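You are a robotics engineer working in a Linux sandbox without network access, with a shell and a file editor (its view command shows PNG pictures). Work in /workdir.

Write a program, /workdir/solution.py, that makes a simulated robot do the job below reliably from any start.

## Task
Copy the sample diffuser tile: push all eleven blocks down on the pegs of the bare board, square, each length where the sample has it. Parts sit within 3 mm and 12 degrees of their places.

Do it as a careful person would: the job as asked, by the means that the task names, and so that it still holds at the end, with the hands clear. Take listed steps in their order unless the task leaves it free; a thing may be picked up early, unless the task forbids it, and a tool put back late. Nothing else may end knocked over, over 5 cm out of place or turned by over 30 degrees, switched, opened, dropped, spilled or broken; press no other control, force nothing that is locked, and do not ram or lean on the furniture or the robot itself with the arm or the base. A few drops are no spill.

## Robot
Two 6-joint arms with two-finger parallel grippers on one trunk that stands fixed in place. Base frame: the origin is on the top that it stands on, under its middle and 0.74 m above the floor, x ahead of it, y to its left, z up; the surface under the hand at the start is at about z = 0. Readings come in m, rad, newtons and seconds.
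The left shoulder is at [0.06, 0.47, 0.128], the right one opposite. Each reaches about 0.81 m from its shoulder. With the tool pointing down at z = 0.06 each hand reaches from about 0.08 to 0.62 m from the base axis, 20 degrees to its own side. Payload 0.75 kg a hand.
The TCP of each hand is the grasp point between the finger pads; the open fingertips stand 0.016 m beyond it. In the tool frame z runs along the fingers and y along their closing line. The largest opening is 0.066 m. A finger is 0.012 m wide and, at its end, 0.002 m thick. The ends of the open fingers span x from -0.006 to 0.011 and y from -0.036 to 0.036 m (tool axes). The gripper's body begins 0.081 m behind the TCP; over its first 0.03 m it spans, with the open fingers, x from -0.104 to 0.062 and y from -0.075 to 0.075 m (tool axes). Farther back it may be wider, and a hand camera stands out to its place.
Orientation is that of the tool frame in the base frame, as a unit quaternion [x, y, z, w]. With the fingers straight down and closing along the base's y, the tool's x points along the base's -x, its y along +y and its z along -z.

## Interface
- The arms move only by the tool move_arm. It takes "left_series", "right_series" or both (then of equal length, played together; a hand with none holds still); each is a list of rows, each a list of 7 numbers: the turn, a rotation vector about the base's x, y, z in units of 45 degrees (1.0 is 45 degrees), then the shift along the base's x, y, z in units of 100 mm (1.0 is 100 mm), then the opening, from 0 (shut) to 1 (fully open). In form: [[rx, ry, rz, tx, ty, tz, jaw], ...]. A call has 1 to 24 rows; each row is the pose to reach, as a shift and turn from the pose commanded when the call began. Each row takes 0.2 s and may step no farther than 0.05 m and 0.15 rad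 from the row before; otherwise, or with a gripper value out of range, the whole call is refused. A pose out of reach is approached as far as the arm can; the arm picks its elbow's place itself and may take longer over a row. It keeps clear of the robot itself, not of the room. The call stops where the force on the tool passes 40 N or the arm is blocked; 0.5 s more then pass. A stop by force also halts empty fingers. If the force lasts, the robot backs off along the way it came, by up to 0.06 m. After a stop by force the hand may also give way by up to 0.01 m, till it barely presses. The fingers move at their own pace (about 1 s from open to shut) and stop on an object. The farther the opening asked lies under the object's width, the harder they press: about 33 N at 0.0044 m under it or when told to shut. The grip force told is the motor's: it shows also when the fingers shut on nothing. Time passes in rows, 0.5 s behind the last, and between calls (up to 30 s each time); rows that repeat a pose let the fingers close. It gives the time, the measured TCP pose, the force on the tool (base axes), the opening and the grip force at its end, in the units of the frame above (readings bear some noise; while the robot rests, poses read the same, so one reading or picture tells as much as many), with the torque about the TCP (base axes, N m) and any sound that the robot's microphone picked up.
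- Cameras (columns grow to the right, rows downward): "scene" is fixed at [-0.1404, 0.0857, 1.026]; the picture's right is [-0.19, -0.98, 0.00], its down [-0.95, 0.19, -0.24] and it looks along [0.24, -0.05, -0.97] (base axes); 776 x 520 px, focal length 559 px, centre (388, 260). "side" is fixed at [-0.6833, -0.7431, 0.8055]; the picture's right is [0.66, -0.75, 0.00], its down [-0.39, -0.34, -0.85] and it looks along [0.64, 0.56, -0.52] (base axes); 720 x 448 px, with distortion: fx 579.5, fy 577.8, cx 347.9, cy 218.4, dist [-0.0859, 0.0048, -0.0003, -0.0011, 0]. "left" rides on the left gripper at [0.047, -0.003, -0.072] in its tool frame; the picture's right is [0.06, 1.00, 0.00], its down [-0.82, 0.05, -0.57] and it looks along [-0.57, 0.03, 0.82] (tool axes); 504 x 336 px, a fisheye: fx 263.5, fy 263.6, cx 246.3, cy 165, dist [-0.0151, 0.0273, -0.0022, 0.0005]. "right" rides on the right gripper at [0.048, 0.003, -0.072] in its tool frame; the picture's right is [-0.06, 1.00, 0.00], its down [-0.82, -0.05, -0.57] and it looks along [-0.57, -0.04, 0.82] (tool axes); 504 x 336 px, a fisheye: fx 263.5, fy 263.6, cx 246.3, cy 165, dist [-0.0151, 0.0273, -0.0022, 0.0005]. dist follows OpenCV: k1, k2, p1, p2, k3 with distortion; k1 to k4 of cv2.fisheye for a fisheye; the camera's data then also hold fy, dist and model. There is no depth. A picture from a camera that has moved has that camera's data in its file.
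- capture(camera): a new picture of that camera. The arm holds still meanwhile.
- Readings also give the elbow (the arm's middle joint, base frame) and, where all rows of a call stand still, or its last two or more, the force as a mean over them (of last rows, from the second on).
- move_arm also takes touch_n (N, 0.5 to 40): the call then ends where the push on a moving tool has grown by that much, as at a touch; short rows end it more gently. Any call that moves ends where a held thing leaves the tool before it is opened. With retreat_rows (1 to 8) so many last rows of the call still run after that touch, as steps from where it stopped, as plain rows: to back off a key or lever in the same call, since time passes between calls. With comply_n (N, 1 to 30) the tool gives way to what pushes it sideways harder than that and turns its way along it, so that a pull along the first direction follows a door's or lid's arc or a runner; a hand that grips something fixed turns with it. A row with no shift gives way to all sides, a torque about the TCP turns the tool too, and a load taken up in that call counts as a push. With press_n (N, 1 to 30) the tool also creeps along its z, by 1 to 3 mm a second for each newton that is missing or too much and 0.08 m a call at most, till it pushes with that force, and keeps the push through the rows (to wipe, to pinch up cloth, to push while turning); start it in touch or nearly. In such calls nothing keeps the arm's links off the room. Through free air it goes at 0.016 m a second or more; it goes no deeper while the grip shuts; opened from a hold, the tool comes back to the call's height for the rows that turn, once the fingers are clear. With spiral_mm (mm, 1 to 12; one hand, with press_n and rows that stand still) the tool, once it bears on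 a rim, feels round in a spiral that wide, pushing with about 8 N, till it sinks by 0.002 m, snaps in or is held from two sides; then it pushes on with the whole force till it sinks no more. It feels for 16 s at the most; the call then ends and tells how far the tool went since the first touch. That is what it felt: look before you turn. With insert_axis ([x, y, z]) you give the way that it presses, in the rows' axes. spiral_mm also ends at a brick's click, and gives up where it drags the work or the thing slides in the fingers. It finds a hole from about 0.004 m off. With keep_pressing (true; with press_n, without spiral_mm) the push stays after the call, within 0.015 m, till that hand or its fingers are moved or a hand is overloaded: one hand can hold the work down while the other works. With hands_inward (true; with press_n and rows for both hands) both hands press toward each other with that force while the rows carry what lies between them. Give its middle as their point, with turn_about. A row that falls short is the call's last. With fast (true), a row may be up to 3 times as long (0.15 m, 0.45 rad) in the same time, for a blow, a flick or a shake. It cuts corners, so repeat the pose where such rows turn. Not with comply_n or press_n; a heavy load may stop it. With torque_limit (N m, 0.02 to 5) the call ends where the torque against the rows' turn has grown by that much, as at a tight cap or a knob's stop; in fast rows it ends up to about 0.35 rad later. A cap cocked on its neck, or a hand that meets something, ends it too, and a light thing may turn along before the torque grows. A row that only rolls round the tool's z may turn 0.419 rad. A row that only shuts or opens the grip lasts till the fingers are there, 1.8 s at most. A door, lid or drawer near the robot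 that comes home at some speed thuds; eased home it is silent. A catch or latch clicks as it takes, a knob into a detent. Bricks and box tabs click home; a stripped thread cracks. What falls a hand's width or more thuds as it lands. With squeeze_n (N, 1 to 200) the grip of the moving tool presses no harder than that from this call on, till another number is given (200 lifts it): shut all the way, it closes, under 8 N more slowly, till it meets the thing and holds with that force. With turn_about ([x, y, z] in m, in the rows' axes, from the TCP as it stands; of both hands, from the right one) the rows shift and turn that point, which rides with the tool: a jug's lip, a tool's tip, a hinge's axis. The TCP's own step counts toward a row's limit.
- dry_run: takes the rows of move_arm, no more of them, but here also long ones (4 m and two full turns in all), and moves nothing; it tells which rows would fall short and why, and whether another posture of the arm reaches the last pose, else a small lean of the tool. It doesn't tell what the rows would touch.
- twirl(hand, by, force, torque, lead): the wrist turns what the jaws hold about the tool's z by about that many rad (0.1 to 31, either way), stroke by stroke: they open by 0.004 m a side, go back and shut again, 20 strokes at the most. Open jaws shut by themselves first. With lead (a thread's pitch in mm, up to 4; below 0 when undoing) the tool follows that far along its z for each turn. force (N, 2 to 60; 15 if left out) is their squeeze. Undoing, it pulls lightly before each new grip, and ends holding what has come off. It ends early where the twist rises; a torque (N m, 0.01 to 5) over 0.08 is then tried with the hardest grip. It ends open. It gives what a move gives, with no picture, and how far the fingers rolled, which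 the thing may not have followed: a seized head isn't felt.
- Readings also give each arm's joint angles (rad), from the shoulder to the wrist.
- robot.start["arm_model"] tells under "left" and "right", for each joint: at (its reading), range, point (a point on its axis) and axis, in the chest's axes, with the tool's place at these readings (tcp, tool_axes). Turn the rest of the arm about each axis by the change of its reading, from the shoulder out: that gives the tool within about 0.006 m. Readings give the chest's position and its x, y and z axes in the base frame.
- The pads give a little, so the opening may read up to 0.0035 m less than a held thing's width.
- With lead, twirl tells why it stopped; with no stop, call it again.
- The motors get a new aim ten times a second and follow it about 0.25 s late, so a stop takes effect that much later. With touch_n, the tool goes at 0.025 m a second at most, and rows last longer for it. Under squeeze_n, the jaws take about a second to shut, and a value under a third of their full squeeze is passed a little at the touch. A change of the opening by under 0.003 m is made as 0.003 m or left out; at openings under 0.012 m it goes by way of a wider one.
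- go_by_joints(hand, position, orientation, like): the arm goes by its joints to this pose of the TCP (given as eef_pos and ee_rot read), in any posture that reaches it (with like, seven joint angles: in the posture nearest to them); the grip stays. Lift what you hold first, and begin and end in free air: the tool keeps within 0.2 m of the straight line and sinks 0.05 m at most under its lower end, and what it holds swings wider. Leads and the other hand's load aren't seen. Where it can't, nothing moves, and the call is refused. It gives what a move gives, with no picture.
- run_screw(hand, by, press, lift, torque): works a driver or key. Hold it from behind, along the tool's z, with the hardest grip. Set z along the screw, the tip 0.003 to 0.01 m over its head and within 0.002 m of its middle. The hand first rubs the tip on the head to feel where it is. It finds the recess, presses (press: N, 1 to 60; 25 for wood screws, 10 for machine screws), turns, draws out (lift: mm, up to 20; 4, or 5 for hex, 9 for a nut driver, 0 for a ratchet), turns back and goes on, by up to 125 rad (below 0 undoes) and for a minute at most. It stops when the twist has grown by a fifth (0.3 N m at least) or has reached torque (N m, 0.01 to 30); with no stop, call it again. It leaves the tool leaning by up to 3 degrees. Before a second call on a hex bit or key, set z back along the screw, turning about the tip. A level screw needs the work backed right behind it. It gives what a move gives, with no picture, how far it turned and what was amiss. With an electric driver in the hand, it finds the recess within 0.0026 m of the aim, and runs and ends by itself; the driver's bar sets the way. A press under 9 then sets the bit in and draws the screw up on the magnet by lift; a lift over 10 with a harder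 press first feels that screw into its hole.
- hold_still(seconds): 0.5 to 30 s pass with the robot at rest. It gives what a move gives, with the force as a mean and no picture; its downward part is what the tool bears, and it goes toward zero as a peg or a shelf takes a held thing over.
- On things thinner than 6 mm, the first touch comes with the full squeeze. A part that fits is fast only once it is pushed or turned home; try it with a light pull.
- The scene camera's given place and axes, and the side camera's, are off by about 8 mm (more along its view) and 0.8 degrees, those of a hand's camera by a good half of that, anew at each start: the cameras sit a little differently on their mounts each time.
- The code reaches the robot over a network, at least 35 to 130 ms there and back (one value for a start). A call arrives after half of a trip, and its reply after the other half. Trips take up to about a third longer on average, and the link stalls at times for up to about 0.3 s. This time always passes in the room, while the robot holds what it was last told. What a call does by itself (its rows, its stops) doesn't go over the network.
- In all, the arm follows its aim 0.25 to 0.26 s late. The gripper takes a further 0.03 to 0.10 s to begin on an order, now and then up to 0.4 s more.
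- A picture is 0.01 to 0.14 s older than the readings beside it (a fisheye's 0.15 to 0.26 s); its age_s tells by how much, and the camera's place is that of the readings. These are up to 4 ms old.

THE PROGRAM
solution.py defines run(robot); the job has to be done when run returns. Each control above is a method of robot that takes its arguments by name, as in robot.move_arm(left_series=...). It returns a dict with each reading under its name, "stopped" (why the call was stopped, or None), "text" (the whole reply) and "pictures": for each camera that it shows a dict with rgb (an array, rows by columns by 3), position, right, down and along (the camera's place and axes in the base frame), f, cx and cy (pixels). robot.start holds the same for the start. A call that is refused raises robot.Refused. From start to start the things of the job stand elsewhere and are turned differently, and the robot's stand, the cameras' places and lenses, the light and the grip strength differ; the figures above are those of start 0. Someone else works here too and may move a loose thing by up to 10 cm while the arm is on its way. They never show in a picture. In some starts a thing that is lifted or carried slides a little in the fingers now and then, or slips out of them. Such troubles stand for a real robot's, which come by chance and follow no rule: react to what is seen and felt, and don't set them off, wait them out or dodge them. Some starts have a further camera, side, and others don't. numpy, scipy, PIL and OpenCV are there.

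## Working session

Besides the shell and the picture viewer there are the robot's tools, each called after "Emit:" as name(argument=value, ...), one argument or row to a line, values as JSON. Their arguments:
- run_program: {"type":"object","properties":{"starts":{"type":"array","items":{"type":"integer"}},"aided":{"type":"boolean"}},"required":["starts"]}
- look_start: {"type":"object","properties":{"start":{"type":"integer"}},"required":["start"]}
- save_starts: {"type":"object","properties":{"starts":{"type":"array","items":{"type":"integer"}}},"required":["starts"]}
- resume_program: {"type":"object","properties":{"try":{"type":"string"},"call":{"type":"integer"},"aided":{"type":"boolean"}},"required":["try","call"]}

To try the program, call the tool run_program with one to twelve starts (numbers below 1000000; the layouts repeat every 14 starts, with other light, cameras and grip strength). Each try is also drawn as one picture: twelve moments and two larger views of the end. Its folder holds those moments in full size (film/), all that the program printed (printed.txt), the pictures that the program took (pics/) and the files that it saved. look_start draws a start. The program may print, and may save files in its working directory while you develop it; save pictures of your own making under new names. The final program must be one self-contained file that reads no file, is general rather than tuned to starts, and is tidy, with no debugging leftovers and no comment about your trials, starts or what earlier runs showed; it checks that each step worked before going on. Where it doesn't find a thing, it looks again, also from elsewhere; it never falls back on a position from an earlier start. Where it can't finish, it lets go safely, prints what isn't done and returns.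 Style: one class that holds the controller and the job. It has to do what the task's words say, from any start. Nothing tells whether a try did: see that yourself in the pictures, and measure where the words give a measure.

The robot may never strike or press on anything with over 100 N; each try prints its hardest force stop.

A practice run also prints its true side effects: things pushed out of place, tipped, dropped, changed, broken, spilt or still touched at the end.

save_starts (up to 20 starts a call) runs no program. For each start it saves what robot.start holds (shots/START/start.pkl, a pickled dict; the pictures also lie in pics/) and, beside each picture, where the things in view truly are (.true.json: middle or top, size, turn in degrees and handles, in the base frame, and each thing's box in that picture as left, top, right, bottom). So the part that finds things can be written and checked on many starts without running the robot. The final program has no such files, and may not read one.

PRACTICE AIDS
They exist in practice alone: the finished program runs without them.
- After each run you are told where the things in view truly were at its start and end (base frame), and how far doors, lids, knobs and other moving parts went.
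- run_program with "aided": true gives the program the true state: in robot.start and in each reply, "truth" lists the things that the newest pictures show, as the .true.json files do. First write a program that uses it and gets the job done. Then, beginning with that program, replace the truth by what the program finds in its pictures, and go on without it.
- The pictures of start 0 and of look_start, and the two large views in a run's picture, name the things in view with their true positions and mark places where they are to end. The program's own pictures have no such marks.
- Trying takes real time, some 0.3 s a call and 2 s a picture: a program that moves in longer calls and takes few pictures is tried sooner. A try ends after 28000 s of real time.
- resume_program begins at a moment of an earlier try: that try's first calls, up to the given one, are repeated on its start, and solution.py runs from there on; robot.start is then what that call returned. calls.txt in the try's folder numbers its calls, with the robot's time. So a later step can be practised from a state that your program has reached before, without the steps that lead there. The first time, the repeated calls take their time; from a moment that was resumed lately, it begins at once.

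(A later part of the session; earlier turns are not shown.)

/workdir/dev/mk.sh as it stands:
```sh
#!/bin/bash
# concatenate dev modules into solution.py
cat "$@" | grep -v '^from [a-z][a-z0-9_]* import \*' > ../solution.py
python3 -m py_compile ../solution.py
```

```bash
cd /workdir; ls; wc -l src/*.py final.py; cat mk.sh; cat src/a_head.py
```

```text
__pycache__
dev
final.py
mk.sh
pics
runs
shots
solution.py
src
src_v1
start0
tmp
   284 src/a_head.py
   359 src/b_see.py
   180 src/c_job.py
   204 src/d_look.py
   341 src/e_work.py
  1368 final.py
  2736 total
#!/bin/bash
cd /workdir
cat src/a_head.py src/b_see.py src/c_job.py src/d_look.py src/e_work.py > final.py
cat final.py dev/dbg.py dev/dbg2.py > solution.py
sed "s/^TRACE = .*/import sys; TRACE = sys.stdout/" solution.py > dev/lib.py
python3 -m py_compile solution.py
"""Copy the sample diffuser tile: seat all eleven blocks on the pegs of the bare board.

The program keeps a map of the table. Each picture is fitted to that map by the edges of the blocks and
the board, which gives the true place of the hand and of the block that it holds. Blocks are seated from
short to long, so that the fingers always stay above the neighbours.
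"""
import itertools
from types import SimpleNamespace as Record

import cv2
import numpy as np
from scipy.ndimage import maximum_filter1d
from scipy.optimize import linear_sum_assignment
from scipy.spatial.transform import Rotation

# The kit, in metres. A block's frame lies in the middle of its drilled end, with z along its length.
SIDE = 0.036
LENGTH = {'beige': 0.030, 'orange': 0.055, 'teal': 0.080, 'brown': 0.105}
PLATE = (0.138, 0.176, 0.018)
PEG_HEIGHT, PEG_RADIUS = 0.012, 0.0038
CELLS = np.array([(0.038 * i, 0.038 * j, PLATE[2]) for i in (1, 0, -1) for j in (1.5, 0.5, -0.5, -1.5)])
TABLE = ((-0.09, 0.58), (-0.55, 0.55))
CARTON = (0.16, 0.24, 0.12)
SIGN_STEPS = ((0.0, 0.16, 0.07), (0.017, 0.126, 0.14), (0.027, 0.066, 0.213))  # middle, depth, height
SIGN_WIDTH = 0.22
SIGN_CELLS = CELLS[:, :1] * (0.70, 0, 1.10) + CELLS[:, 1:2] * (0, 1.32, 0) + (-0.026, 0, 0.10)

# Colours relative to the table: chroma (log R/G, log G/B) from and to, its spread, log brightness range.
PAINT = (('table', (-0.01, -0.03), (0.02, 0.03), 0.045, (-0.9, 0.5)),
         ('dark', (-0.02, -0.03), (0.07, 0.09), 0.07, (-4.0, -0.9)),
         ('beige', (0.06, 0.15), (0.13, 0.28), 0.045, (-1.0, 0.7)),
         ('beige', (0.13, 0.28), (0.22, 0.44), 0.045, (-1.6, -0.1)),
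         ('orange', (0.21, 0.40), (0.35, 0.60), 0.055, (-0.2, 0.4)),
         ('orange', (0.35, 0.58), (0.65, 0.95), 0.08, (-1.8, 0.2)),
         ('brown', (0.24, 0.17), (0.46, 0.36), 0.05, (-2.4, -0.3)),
         ('teal', (-0.35, 0.01), (-1.2, 0.08), 0.09, (-2.2, 0.3)))
BLENDS = {'card': ['beige', 'orange'], 'kit': list(LENGTH)}
MISTAKEN = {'beige': ['orange', 'brown', 'glare'], 'orange': ['beige', 'brown', 'glare'],
            'brown': ['orange', 'beige', 'dark'], 'teal': ['dark']}  # what a paint can pass for in shade or glare

# The robot. FINGER is the outline of one shut finger as the hand camera sees it, in the tool frame.
JOINTS = [0, 1, 3, 4, 5, 6]
FINGERTIP, PAD = 0.016, 0.010  # how far beyond the TCP the fingers end, and where they bear
GRIP_DEPTH = 0.014  # how far below a block's top they bear
FULL_OPENING, OPENING = 0.066, 0.057
FINGER = 1e-3 * np.array([(-31.6, -7.1, -60), (-5, 0, 16), (5, 0, 16), (5, -1.3, 16), (14, -21.8, -30),
                          (21, -22, -42), (21, -90, -42), (-10, -90, -90), (-40, -9.3, -84)])
SAG = 1e-3 * np.array([0, -18, -3, 0, 0, 0])  # first guess of the aim that each joint needs to stay put (rad)
PLAY = 1e-3 * np.array([4, 12, 8.5, 1.5, 2.5, 4])  # and of its friction lag
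SCATTER = 1e-3 * np.array([1.2, 2.5, 3, 1.5, 3, 2])  # how far from its aim a joint comes to rest
# Ways to hold a block: the hand's lean from its length toward the camera (degrees), and the cost of that.
ALONG = ((0, 0), (12, 1), (24, 2.5), (-12, 2.5), (-24, 5), (36, 6))
ASLANT = ((55, 0), (65, 0.5), (45, 0.5), (75, 1.5), (-35, 2), (-45, 3))
ACROSS = ((90, 0), (-90, 0), (75, 1), (-105, 1))
SHOULDER_RADIUS = 0.085
REST = np.array([0.25, 0.47, 0.27])
DOWN = np.diag([-1.0, 1.0, -1.0, 1.0])
UP = np.array([0.0, 0.0, 1.0])
DEGREE = np.pi / 180
QUARTERS = np.array([np.linalg.matrix_power([[0, -1, 0, 0], [1, 0, 0, 0], [0, 0, 1, 0], [0, 0, 0, 1]], n)
                     for n in range(4)])


# ---------------------------------------------------------------------------------------------- geometry

def pose(position=(0, 0, 0), rotation=(0, 0, 0)):
    """A 4x4 pose (or a stack of them) from a position and a rotation vector."""
    position, rotation = np.broadcast_arrays(np.asarray(position, float), np.asarray(rotation, float))
    T = np.tile(np.eye(4), position.shape[:-1] + (1, 1))
    T[..., :3, :3] = Rotation.from_rotvec(np.array(rotation).reshape(-1, 3)).as_matrix().reshape(T[..., :3, :3].shape)
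    T[..., :3, 3] = position
    return T


def frame(axes, position):
    """The pose whose x, y and z axes are nearest to the given ones."""
    u, _, v = np.linalg.svd(np.transpose(axes))
    T = pose(position)
    T[:3, :3] = u @ v
    return T


def on_table(x, y, yaw):
    return pose((x, y, 0), yaw * UP)


def raised(T, height):
    return pose(height * UP) @ T


def invert(T):
    return np.linalg.inv(T)


def apply(T, points):
    return np.asarray(points) @ np.swapaxes(T[..., :3, :3], -1, -2) + T[..., None, :3, 3]


def gap(A, B):
    """The shift and the turn, along the base's axes, that take pose B to pose A."""
    turn = Rotation.from_matrix(A[..., :3, :3] @ np.swapaxes(B[..., :3, :3], -1, -2)).as_rotvec()
    return np.concatenate([A[..., :3, 3] - B[..., :3, 3], turn], -1)


def shifted(T, change, pivot=None):
    """Pose T after a shift and a turn about the pivot (its own origin if none is given)."""
    pivot = T[..., :3, 3] if pivot is None else pivot
    return pose(pivot + change[..., :3], change[..., 3:]) @ pose(-pivot) @ T


def strides(changes):
    """The lengths of shifts and turns, in steps of 3 cm or 0.1 rad."""
    return np.maximum(np.linalg.norm(changes[:, :3], axis=1) / 0.03, np.linalg.norm(changes[:, 3:], axis=1) / 0.1)


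def in_steps(poses):
    """Poses along the line through the given ones, a step apart at most; the first is left out."""
    changes = gap(poses[1:], poses[:-1])
    marks = np.r_[0, np.cumsum(strides(changes) + 1e-9)]
    places = np.interp(np.linspace(0, marks[-1], int(marks[-1]) + 2)[1:], marks, np.arange(len(poses)))
    index = np.minimum(places.astype(int), len(changes) - 1)
    return shifted(poses[index], changes[index] * (places - index)[:, None])


def yaw_of(T):
    return np.arctan2(T[1, 0], T[0, 0])


def wrapped(angle, period=np.pi / 2):
    return (angle + period / 2) % period - period / 2


def grid(*axes):
    return np.stack(np.meshgrid(*axes, indexing='ij'), -1)


def box(kind, size, T):
    """A body: a box that stands on its frame. The tag makes bodies compare by identity."""
    half = np.array([size[0] / 2, size[1] / 2, 0])
    return Record(tag=object(), kind=kind, T=T, low=-half, high=half + size[2] * UP, pegs=[], seen=0,
                  inverted=False, doubtful=True)


def block(kind, T):
    return box(kind, (SIDE, SIDE, LENGTH[kind]), T)


def corners(body):
    """The corners of a body, and of two cuts across its length."""
    return apply(body.T, grid(*map(np.linspace, body.low, body.high, (2, 2, 4))).reshape(-1, 3))


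def middle(body):
    return corners(body).mean(0)


def standing(body):
    return body.T[2, 2] > 0.7


def laid(kind):
    """The pose of a block that lies along x, about the origin."""
    return pose((-LENGTH[kind] / 2, 0, SIDE / 2), (0, np.pi / 2, 0))


def settle(body, T):
    """Note where a block has come to rest. Unless it stands on its head, its frame is in its drilled end."""
    body.T = T
    if body.inverted and not standing(body):
        body.T, body.inverted = T @ pose(LENGTH[body.kind] * UP, (np.pi, 0, 0)), False


def hits(body, eye, rays):
    """How far along each ray it meets the body; infinite where it misses."""
    R = body.T[:3, :3]
    origin, direction = (eye - body.T[:3, 3]) @ R, rays @ R + 1e-12
    a, b = (body.low - origin) / direction, (body.high - origin) / direction
    enter, leave = np.minimum(a, b).max(-1), np.maximum(a, b).min(-1)
    return np.where((enter < leave) & (enter > 0), enter, np.inf)


# -------------------------------------------------------------------------------------------- kinematics

def forward(arm, q):
    """Tool poses and Jacobians for a stack of joint angles."""
    T = pose(np.zeros((len(q), 3)))
    points, axes = [], []
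    for point, axis, angle in zip(arm.points, arm.axes, (q - arm.at).T):
        points.append(apply(T, [point])[:, 0])
        axes.append(T[:, :3, :3] @ axis)
        T = T @ pose(point, angle[:, None] * axis) @ pose(-point)
    T = T @ arm.home
    columns = [np.c_[np.cross(axis, T[:, :3, 3] - point), axis] for point, axis in zip(points, axes)]
    return T, np.stack(columns, -1)


def inverse(arm, poses, seed=None, spare=0.15):
    """Joint angles for a stack of tool poses, and which poses are in reach with so many rad to spare."""
    if seed is None:
        out, rest = poses[:, :2, 3] - arm.points[0, :2], arm.home[:2, 3] - arm.points[0, :2]
        swing = wrapped(np.arctan2(out[:, 1], out[:, 0]) - np.arctan2(rest[1], rest[0]), 2 * np.pi)
        q = np.tile([0.0, 0.2, 1.3, 0.0, 1.6, 0.0], (len(poses), 1))
        q[:, 0] = arm.at[0] + swing * arm.axes[0, 2]
        T, J = forward(arm, q)
        q[:, 5] = gap(poses, T)[:, 5] * J[:, 5, 5]
    else:
        q = np.broadcast_to(seed, (len(poses), 6)).copy()
    for _ in range(16):
        T, J = forward(arm, q)
        error = gap(poses, T)
        if np.abs(error).max() < 1e-6:
            break
        Jt = np.swapaxes(J, 1, 2)
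        step = np.linalg.solve(Jt @ J + 1e-6 * np.eye(6), Jt @ error[..., None])[..., 0]
        q += step / np.maximum(1, np.abs(step).max(1, keepdims=True) / 0.4)
        q[:, 2] = np.maximum(q[:, 2], arm.limits[2, 0])
    if seed is None:
        q[:, 5] = wrapped(q[:, 5], 2 * np.pi)
    within = np.minimum(q - arm.limits[:, 0], arm.limits[:, 1] - q).min(1) > spare
    return q, within & (np.abs(error).max(1) < 1e-4)


def rest_pose(arm):
    return pose(REST * (1, arm.side, 1)) @ DOWN


def gripper_points(opening):
    """Points on the undersides of the fingers, the camera and the gripper's body, in the tool frame."""
    points = []
    for back in np.linspace(0, 0.07, 8):
        for x, y in itertools.product((-0.005 - 0.36 * back, 0.005 + 0.24 * back), (0, 0.002 + 0.42 * back)):
            points += [(x, side * (opening / 2 + min(y, 0.025)), FINGERTIP - back) for side in (-1, 1)]
    rail = grid(np.linspace(-0.035, 0.035, 5), np.linspace(-0.075, 0.075, 9), [-0.081])
    bracket = grid(np.linspace(-0.104, 0.062, 10), np.linspace(-0.04, 0.04, 5), [-0.081])
    camera = grid([0.035, 0.06], [-0.015, 0.015], [-0.062])
    rear = grid([-0.04, 0.04], [-0.04, 0.04], [-0.12, -0.16, -0.2])
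    return np.concatenate([points] + [part.reshape(-1, 3) for part in (rail, bracket, camera, rear)])


def hold_on(kind, pitch):
    """The four tool poses, in a block's frame, that grip its top with the hand leaning by the pitch."""
    return QUARTERS @ pose((LENGTH[kind] - GRIP_DEPTH) * UP) @ DOWN @ pose(rotation=(0, -pitch * DEGREE, 0)) @ pose(-PAD * UP)


def between_pads(grip):
    """The nearest pose in the tool frame at which two sides of a block lie flat on the pads."""
    side = grip[:3, np.abs(grip[1, :2]).argmax()]
    T = shifted(grip, np.r_[0, 0, 0, np.cross(side, (0, np.sign(side[1]), 0))], PAD * UP)
    T[1, 3] = 0
    return T


def room(arm, poses, points):
    """How far, at each tool pose, points keep from the robot's leaning mast and from the arm's shoulder."""
    x, y, z = np.moveaxis(apply(poses, points), -1, 0)
    mast = np.minimum(np.hypot(x + 0.15 * z, y) - 0.02, np.maximum(np.hypot(x, y) - 0.05, z - 0.05))
    shoulder = np.hypot(x - arm.points[0, 0], y - arm.points[0, 1])[..., points[:, 0] > -0.06] - SHOULDER_RADIUS
    return np.minimum(mast.min(-1), shoulder.min(-1))


def relief(bodies, margin):
    """A function that tells how high the bodies stand within the margin of any points."""
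    origin, cell = np.array([-0.3, -0.7]), 0.002
    heights = np.zeros((700, 550), np.float32)
    pegs = [box('beige', (2 * PEG_RADIUS, 2 * PEG_RADIUS, PEG_HEIGHT), body.T @ pose(CELLS[peg]))
            for body in bodies for peg in body.pegs]
    for points in sorted(map(corners, bodies + pegs), key=lambda points: points[:, 2].max()):
        hull = cv2.convexHull(np.int32(np.round(16 * (points[:, :2] - origin) / cell)))
        cv2.fillConvexPoly(heights, hull, points[:, 2].max(), shift=4)
    width = 2 * int(margin / cell) + 1
    heights = cv2.dilate(heights, cv2.getStructuringElement(cv2.MORPH_ELLIPSE, (width, width)))

    def height_at(points):
        index = np.clip(np.round((points[..., :2] - origin) / cell).astype(int), 0, (549, 699))
        return heights[index[..., 1], index[..., 0]]
    return height_at


def vacant(points, bodies, margin):
    """Which points lie over the table, farther than the margin from all the bodies."""
    low, high = np.transpose(TABLE)
    return ((points[..., :2] > low) & (points[..., :2] < high)).all(-1) & (relief(bodies, margin)(points) == 0)
```

```bash
cd /workdir; cat src/b_see.py
```

```text
# ---------------------------------------------------------------------------------------------- pictures

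def camera_pose(picture):
    return frame([picture['right'], picture['down'], picture['along']], picture['position'])


def project(picture, points):
    """Pixels of points given in the camera's frame; far outside the picture for those behind it."""
    depth = np.maximum(points[..., 2:], 1e-4)
    flat = points[..., :2] / depth
    radius = np.linalg.norm(flat, axis=-1, keepdims=True) + 1e-12
    if picture.get('model') == 'fisheye':
        angle = np.arctan(radius)
        flat = flat / radius * angle * np.polyval([*picture['dist'][::-1], 1], angle ** 2)
    elif picture.get('dist') is not None:
        k1, k2, _, _, k3 = picture['dist']
        flat = flat * np.polyval([k3, k2, k1, 1], np.minimum(radius, 1.2) ** 2)
    return flat * (picture['f'], picture.get('fy', picture['f'])) + (picture['cx'], picture['cy'])


def pixels(view, points):
    return project(view.picture, (points - view.T[:3, 3]) @ view.T[:3, :3])


def sample(image, spots):
    """Interpolated values of an image at any array of pixels."""
    flat = np.clip(spots, -10, 1e4).astype(np.float32).reshape(-1, 2)
    rows = np.concatenate([flat, np.zeros((512 - len(flat) % 512, 2), np.float32)]).reshape(-1, 512, 2)
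    values = cv2.remap(image, rows, None, cv2.INTER_LINEAR, borderMode=cv2.BORDER_CONSTANT)
    return values.reshape(-1, *image.shape[2:])[:len(flat)].reshape(spots.shape[:-1] + image.shape[2:])


def make_view(picture, T, white=None):
    """A picture with the camera's pose and, for each paint, how likely each pixel is to show it."""
    rgb = picture['rgb'].astype(np.float32)
    view = Record(picture=picture, T=T, rgb=cv2.GaussianBlur(rgb, (0, 0), 0.6), clear=np.ones_like(rgb[..., 0]))
    view.clear[:3] = view.clear[-3:] = view.clear[:, :3] = view.clear[:, -3:] = 0
    soft = cv2.GaussianBlur(rgb, (0, 0), 0.9)
    colour = np.log(soft + 5) @ np.float32([[1, 0, 1 / 3], [-1, 1, 1 / 3], [0, -1, 1 / 3]])
    spots = pixels(view, grid(np.arange(-0.06, 0.56, 0.005), np.arange(-0.5, 0.5, 0.005), [0.0]))
    view.white = table_colour(sample(colour, spots)[sample(view.clear, spots) > 0.5], white)
    colour -= view.white

    # Overexposed wood has lost part of its chroma; give it back.
    burnt = np.clip((soft - 232) / 12, 0, 1) * np.clip(colour[..., 1:2] / 0.04 - 1, 0, 1)
    colour[..., 1] += burnt[..., 1] * np.maximum(0.2 - colour[..., 1], 0)
    colour[..., 0] += burnt[..., 0] * np.maximum(0.5 * colour[..., 1] - colour[..., 0], 0)

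    red, yellow, light = cv2.split(colour)
    likeness = {}
    for kind, (r0, y0), (r1, y1), spread, bounds in PAINT:
        along = ((red - r0) * (r1 - r0) + (yellow - y0) * (y1 - y0)) / ((r1 - r0) ** 2 + (y1 - y0) ** 2)
        along = np.clip(along, 0, 1)
        miss = ((red - r0 - along * (r1 - r0)) ** 2 + (yellow - y0 - along * (y1 - y0)) ** 2) / spread ** 2
        miss = 1 + (miss + ((light - np.clip(light, *bounds)) / 0.15) ** 2) / 4
        likeness[kind] = np.maximum(likeness.get(kind, 0), 1 / (miss * miss * miss))
    total = sum(likeness.values()) + 0.03
    view.paint = {kind: value / total for kind, value in likeness.items()}
    view.paint['glare'] = np.clip((soft[..., 0] - 232) / 12, 0, 1)
    return view


def table_colour(colours, known):
    """The commonest nearly grey colour; once that is known, only its brightness is taken anew."""
    if known is not None:
        alike = (np.hypot(*(colours - known)[:, :2].T) < 0.04) & (np.abs(colours[:, 2] - known[2]) < 0.6)
        return np.float32([*known[:2], np.median(colours[alike, 2])]) if alike.sum() > 100 else known
    colours = colours[colours[:, 2] > np.percentile(colours[:, 2], 90) - 0.8]
    counts, edges, _ = np.histogram2d(colours[:, 0], colours[:, 1], 40, [[-0.25, 0.25]] * 2)
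    peak = np.unravel_index(cv2.GaussianBlur(counts, (0, 0), 1.2).argmax(), counts.shape)
    return np.median(colours[np.hypot(*(colours[:, :2] - edges[list(peak)] - 0.006).T) < 0.035], 0)


def cover(view, polygon):
    """Leave a polygon of the picture, and a few pixels round it, out of account."""
    mask = cv2.fillPoly(np.zeros(view.clear.shape, np.uint8), [np.int32(np.round(polygon))], 1)
    free = 1 - cv2.dilate(mask, np.ones((7, 7)))
    view.clear = view.clear * free
    view.paint = {kind: value * free for kind, value in view.paint.items()}


def finger_line(opening, side, places):
    """Points along a finger's outline; whole numbers among the places are its corners."""
    points = np.stack([np.interp(places, np.arange(len(FINGER)), column) for column in FINGER.T], 1)
    return (points - (0, opening / 2, 0)) * (1, side, 1)


def calibrate_mount(pictures, mount, opening):
    """The hand camera's true pose in the tool frame, from where the dark fingers appear."""
    brightest = np.max([picture['rgb'].max(2) for picture in pictures], 0).astype(np.float32)
    light = np.log(cv2.GaussianBlur(brightest, (0, 0), 0.7) + 10)
    places = np.r_[2:16, 24:30] / 8 + 1 / 16
    points, ahead = (apply(invert(mount), np.concatenate([finger_line(opening, side, places + lead)
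                                                          for side in (1, -1)])) for lead in (0, 0.01))
    along = project(pictures[0], ahead) - project(pictures[0], points)
    outward = along[:, ::-1] * (1, -1) / np.linalg.norm(along, axis=1, keepdims=True)
    outward[:len(places)] *= -1
    best = np.zeros(3)
    for step, span in ((0.002, 5), (0.0005, 2), (0.0001, 1)):
        shifts = best + step * grid(*[np.arange(-9, 10)] * 3).reshape(-1, 3)
        spots = project(pictures[0], points + shifts[:, None])
        contrast = sample(light, spots + span * outward) - sample(light, spots - span * outward)
        best = shifts[np.clip(contrast, -0.8, 0.8).mean(1).argmax()]
    return mount @ pose(-best)


# ------------------------------------------------------------------------------- finding things by colour

def votes(view, kind, points):
    """Near 1 where points show this paint, near -1 where they show the table, else (or unseen) near 0."""
    paint = sum(view.paint[part] for part in BLENDS.get(kind, [kind]))
    return sample(paint - view.paint['table'], pixels(view, points))


def footprints(view, kind, size, known, most, step=0.002):
    """Scores (2 at best) and poses of the likeliest places, off the known bodies, for a box like this."""
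    half = np.array(size[:2]) / 2
    soft = 0.003 + 0.08 * half.min()
    feet = grid(*[np.arange(low - 0.1, high + 0.1, step) for low, high in TABLE], [0.0])[:, :, 0]
    levels = size[2] * np.linspace(0.05, 0.95, 2 + int(size[2] / 0.03))
    filled = np.min([votes(view, kind, feet + level * UP) for level in levels], 0)
    reach = int((np.hypot(*half) + 3 * soft) / step)
    window = grid(*[step * np.arange(-reach, reach + 1)] * 2)
    period = np.pi / 2 if size[0] == size[1] else np.pi
    yaws = np.arange(-period / 2, period / 2, soft / half.max() * 0.8)
    scores = []
    for yaw in yaws:
        beyond = (np.abs(window @ on_table(0, 0, yaw)[:2, :2]) - half).max(-1) / soft
        core, ring = np.clip(-beyond, 0, 1) * (beyond > -4), np.clip(beyond, 0, 1) * (beyond < 2.6)
        inner, outer = (cv2.filter2D(filled, -1, np.float32(part / part.sum())) for part in (core, ring))
        scores.append(inner - outer - 0.5 * np.abs(inner + outer))
    scores = np.array(scores)
    best, found = np.where(vacant(feet, known, 0.6 * half.min()), scores.max(0), np.float32(-2)), []
    for _ in range(most):
        i, j = np.unravel_index(best.argmax(), best.shape)
        found.append((best[i, j], on_table(*feet[i, j, :2], yaws[scores[:, i, j].argmax()])))
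        cv2.circle(best, (int(j), int(i)), int(1.6 * half.min() / step), -2, -1)
    return found


def rim_votes(view, body, inset, motions=np.eye(4)):
    """Votes for a ring of columns just within a body's sides (beyond them for a negative inset)."""
    size = body.high - body.low - (2 * inset, 2 * inset, 0)
    feet = grid(*[np.linspace(-s / 2, s / 2, 3 + int(s / 0.04)) for s in size[:2]], [0.0])[:, :, 0]
    feet = np.concatenate([feet[0], feet[-1], feet[1:-1, 0], feet[1:-1, -1]])
    ends = [apply(motions @ body.T, feet + part * size[2] * UP) for part in (0.1, 0.9)]
    return np.minimum(*[votes(view, body.kind, points) for points in ends])


def best_slide(view, bodies, shift, turn=0):
    """The slide over the table, within this shift and turn, that best matches the bodies' colours."""
    steps = np.arange(-shift, shift + 1e-4, 0.003)
    changes = grid(steps, steps, [0], [0], [0], np.arange(-turn, turn + 1, 5) * DEGREE).reshape(-1, 6)
    motions = shifted(np.eye(4), changes, middle(bodies[0]))
    score = -2 * ((changes[:, :2] / shift) ** 2).sum(1)
    for body in bodies:
        score += rim_votes(view, body, 0.004, motions).sum(1) - rim_votes(view, body, -0.005, motions).sum(1)
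    return motions[score.argmax()]


def read_tile(views, T):
    """The block on each cell of a tile at pose T that explains the pictures best, and how well."""
    kinds = list(LENGTH)
    plate, depths, paints = box('beige', PLATE, T), [], []
    probes = apply(T, grid(*[np.arange(-0.09, 0.09, 0.008)] * 2, np.arange(0.01, 0.13, 0.022)).reshape(-1, 3))
    for view in views:
        eye = view.T[:3, 3]
        depths.append([[hits(block(kind, T @ pose(cell)), eye, probes - eye) for kind in kinds] for cell in CELLS]
                      + [[hits(plate, eye, probes - eye)] * len(kinds)])
        paints.append([sample(view.paint[kind], pixels(view, probes)) for kind in kinds + ['table']])
    depths, paints = np.concatenate(depths, -1), np.concatenate(paints, -1)
    gain = paints[:-1] - paints[-1]

    def merit(choice):
        depth = depths[np.arange(len(choice)), choice]
        seen = gain[choice[depth.argmin(0)], np.arange(depth.shape[1])]
        return (seen - 0.3 * paints.sum(0))[np.isfinite(depth.min(0))].sum()

    choice = np.zeros(len(CELLS) + 1, int)
    for cell in list(range(len(CELLS)))[::-1] * 3:
        trials = [np.where(np.arange(len(choice)) == cell, k, choice) for k in range(len(kinds))]
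        choice = max(trials, key=merit)
    blocks = [block(kinds[k], T @ pose(cell)) for k, cell in zip(choice, CELLS)]
    return merit(choice) - merit(0 * choice), [plate] + blocks


def find_sample(view, known):
    """The plate and the blocks of the finished tile."""
    tiles = []
    for (_, T), turn in itertools.product(footprints(view, 'kit', PLATE, known, 2, 0.004), (0, np.pi / 2)):
        T = on_table(*T[:2, 3], wrapped(yaw_of(T) + turn, np.pi))
        tile = [box('beige', PLATE, best_slide(view, [box('kit', PLATE, T)], 0.045, 20) @ T)]
        for _ in range(2):
            tile = read_tile([view], tile[0].T)[1]
            edges = fit(view, tile, [(tile, middle(tile[0]), spread(0.01, yaw=8))])
        tiles.append((read_tile([view], tile[0].T)[0] * share(edges.found) ** 2, tile))
    return max(tiles, key=lambda pair: pair[0])[1]


def peg_shade(view, board):
    """For each cell, how much the picture varies where a peg would stand."""
    ring = PEG_RADIUS * grid([-1.3, -0.6, 0, 0.6, 1.3], [-1.3, -0.6, 0, 0.6, 1.3], [0, 1, 2]).reshape(-1, 3)
    spots = pixels(view, apply(board.T, CELLS[:, None] + ring))
    light, clear = np.log(sample(view.rgb, spots) + 10), sample(view.clear, spots).min(1)
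    return np.where(clear > 0.9, light.std(1).sum(1), 0.2)


def hole_shade(view, body):
    """How much darker the middle of a block's top is than the wood about it; 0 if it isn't in plain view."""
    angles = np.arange(12) * np.pi / 6
    rings = np.c_[np.cos(angles), np.sin(angles), 0 * angles] * [[[0.0028]], [[0.006]]] + body.high[2] * UP
    points, eye = apply(body.T, rings.reshape(-1, 3)), view.T[:3, 3]
    spots, to_eye = pixels(view, points), eye - points.mean(0)
    if to_eye @ body.T[:3, 2] < 0.35 * np.linalg.norm(to_eye) or sample(view.clear, spots).min() < 0.9:
        return 0
    inner, outer = np.log(sample(view.rgb, spots) + 10).mean(1).reshape(2, -1)
    return np.median((outer + np.roll(outer, 6)) / 2 - inner)


def find_sign(view, pattern, known):
    """The steps of a stair that encloses the sign which shows this pattern; none if it isn't seen."""
    places = grid(*[np.arange(low, high, 0.008) for low, high in TABLE], [0.0]).reshape(-1, 3)
    places = places[vacant(places, known, 0.06)]
    best, T = 0.35, None
    for yaw in np.arange(-60, 61, 8) * DEGREE:
        cells = zip(pattern, apply(on_table(0, 0, yaw), SIGN_CELLS))
        score = np.mean([votes(view, kind, places + cell) for kind, cell in cells], 0)
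        if score.max() > best:
            best, T = score.max(), on_table(*places[score.argmax(), :2], yaw)
    return [box('card', (depth, SIGN_WIDTH, height), T @ pose((x, 0, 0)))
            for x, depth, height in SIGN_STEPS if T is not None]


# ------------------------------------------------------------------------------- measuring things by edges

def outline(body, view, spacing):
    """Points on the edges and peg feet that face the camera: body frame, direction, peg number or -1."""
    eye, focal = apply(invert(body.T), [view.T[:3, 3]])[0], view.picture['f']
    bounds, rows = np.array([body.low, body.high]), [np.zeros((0, 7))]
    for k, a, b in itertools.product(range(3), (0, 1), (0, 1)):
        i, j = (k + 1) % 3, (k + 2) % 3
        if (eye[i] > bounds[a, i]) == a or (eye[j] > bounds[b, j]) == b:
            ends = bounds.copy()
            ends[:, i], ends[:, j] = bounds[a, i], bounds[b, j]
            rays = (ends - eye) / np.linalg.norm(ends - eye, axis=1, keepdims=True)
            count = int(focal * np.linalg.norm(rays[0] - rays[1]) / spacing)
            points = ends[0] + np.outer(np.arange(count) + 0.5, ends[1] - ends[0]) / max(count, 1)
            rows.append(np.c_[points, np.tile([*np.eye(3)[k], -1], (count, 1))])
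    for peg in body.pegs:
        to_eye = eye - CELLS[peg]
        radius = focal * PEG_RADIUS / np.linalg.norm(to_eye)
        if radius > 3.5:
            arc = np.arctan2(to_eye[1], to_eye[0]) + np.linspace(-1.4, 1.4, int(3 * radius / spacing) + 2)
            out = np.c_[np.cos(arc), np.sin(arc), 0 * arc]
            rows.append(np.c_[CELLS[peg] + PEG_RADIUS * out, np.cross(UP, out), np.full(len(arc), peg)])
    rows = np.concatenate(rows)
    return rows[:, :3], rows[:, 3:6], rows[:, 6].astype(int)


def find_edges(view, bodies, reach):
    """For points on the visible edges of the bodies: the likeliest places across them, within reach."""
    eye = view.T[:3, 3]
    parts = [outline(body, view, 3.0 if reach < 5 else 5.0) for body in bodies]
    owner = np.concatenate([np.full(len(part[0]), i) for i, part in enumerate(parts)])
    local, along, peg = (np.concatenate(column) for column in zip(*parts))
    poses = np.array([body.T for body in bodies])[owner]
    points = apply(poses, local[:, None])[:, 0]
    along = (poses[:, :3, :3] @ along[..., None])[..., 0]
    spots = pixels(view, points)
    seen = sample(view.clear, spots) > 0.9
    seen[seen] = np.min([hits(body, eye, points[seen] - eye) for body in bodies], 0) > 0.995
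    owner, local, along, peg, points, spots = (a[seen] for a in (owner, local, along, peg, points, spots))

    tangent = pixels(view, points + 1e-4 * along) - spots
    tangent /= np.linalg.norm(tangent, axis=1, keepdims=True) + 1e-12
    normal = tangent[:, ::-1] * (1, -1)
    offsets = np.arange(-reach - 1, reach + 1.01, 0.5)
    line = spots[:, None] + offsets[:, None] * normal[:, None]
    profile = sum(sample(view.rgb, line + k * tangent[:, None]) for k in (-1, 0, 1)) / 3
    line, light = line[:, 2:-2], profile[:, 1:-1].mean(2)
    slope = np.linalg.norm(profile[:, 2:] - profile[:, :-2], axis=2)
    before, here, after = slope[:, :-2], slope[:, 1:-1], slope[:, 2:]
    peak = (here > before) & (here >= after)
    place = offsets[2:-2] + 0.25 * (before - after) / np.where(peak, before - 2 * here + after, -1)
    strength = here ** 2 / (light[:, 1:-1] + 10)
    weight = peak * (strength > 0.09) * strength / (strength + 0.5) * sample(view.clear, line)
    weight[peg >= 0] *= (light[:, 2:] < light[:, :-2])[peg >= 0]

    # An edge counts for more where the paints on its two sides are those that the map predicts.
    across = np.cross(along, points - eye)
    across *= np.linalg.norm(points - eye, axis=1, keepdims=True) / view.picture['f'] / (
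        np.linalg.norm(across, axis=1, keepdims=True) + 1e-12)
    across *= np.sign(((pixels(view, points + across) - spots) * normal).sum(1, keepdims=True))
    kinds = np.array([body.kind for body in bodies])
    for side in (-2.5, 2.5):
        depth = np.array([hits(body, eye, points + side * across - eye) for body in bodies])
        on_body = np.isfinite(depth.min(0))
        expected = np.where(on_body, kinds[depth.argmin(0)], kinds[owner])
        for kind in set(kinds):
            these = (expected == kind) & (peg < 0)
            match, *alike = (sample(view.paint[paint], line[these] + side * normal[these, None])
                             for paint in [kind] + MISTAKEN[kind])
            weight[these] *= np.where(on_body[these, None], np.clip(2 * match + 0.6 * sum(alike), 0.05, 1),
                                      1 - 0.8 * match)
    best = np.argsort(-weight, 1)[:, :4]
    return Record(owner=owner, local=local, peg=peg, spots=spots, normal=normal,
                  place=np.take_along_axis(place, best, 1), weight=np.take_along_axis(weight, best, 1))


def fit(view, bodies, groups, reaches=(12, 6, 3, 2)):
    """Move groups of bodies, or the camera, till the bodies' edges lie on those in the picture.

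    A group is its members (None for the camera), the point that it turns about, and how far it is
    expected to shift and turn. Returns the edge points, marked by whether an edge was found on them, and
    notes with each body what share of its points that holds for.
    """
    first = [body.T for body in bodies], view.T
    change = np.zeros((len(groups), 6))
    prior = np.concatenate([1 / np.maximum(spread, 1e-7) ** 2 for _, _, spread in groups])
    members = [None if group is None else [bodies.index(body) for body in group] for group, _, _ in groups]
    for reach in reaches:
        edges = find_edges(view, bodies, reach)
        for blur in np.geomspace(0.6 * reach, max(0.45, 0.17 * reach), 4):
            points = apply(np.array([body.T for body in bodies])[edges.owner], edges.local[:, None])[:, 0]
            moved = [((pixels(view, points + step) - edges.spots) * edges.normal).sum(1)
                     for step in np.r_[np.zeros((1, 3)), 1e-5 * np.eye(3)]]
            slope = (np.stack(moved[1:], 1) - moved[0][:, None]) / 1e-5
            J = np.concatenate([np.c_[slope, np.cross(points - pivot, slope)]
                                * (-1 if group is None else np.isin(edges.owner, group)[:, None])
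                                for group, (_, pivot, _) in zip(members, groups)], 1)
            miss = edges.place - moved[0][:, None]
            belief = edges.weight * np.exp(-0.5 * (miss / blur) ** 2)
            total = belief.sum(1)
            weighted = J.T * total / (total + 0.08) / (2 * blur) ** 2
            pull = weighted @ ((belief * miss).sum(1) / (total + 1e-9)) - prior * change.ravel()
            change += np.linalg.solve(weighted @ J + np.diag(prior), pull).reshape(-1, 6)
            poses, view.T = list(first[0]), first[1]
            for group, (_, pivot, _), step in zip(members, groups, change):
                motion = shifted(np.eye(4), step, pivot)
                if group is None:
                    view.T = motion @ view.T
                for i in group or ():
                    poses[i] = motion @ poses[i]
            for body, T in zip(bodies, poses):
                body.T = T
    edges.found = total > 0.06
    for i, body in enumerate(bodies):
        body.seen = edges.found[edges.owner == i].sum() / max((edges.owner == i).sum(), 16)
    return edges


def share(found):
    return found.sum() / max(len(found), 30)


def spread(shift=0.0, rise=0.0, tilt=0.0, yaw=0.0):
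    return np.array([shift, shift, rise, tilt * DEGREE, tilt * DEGREE, yaw * DEGREE])
```

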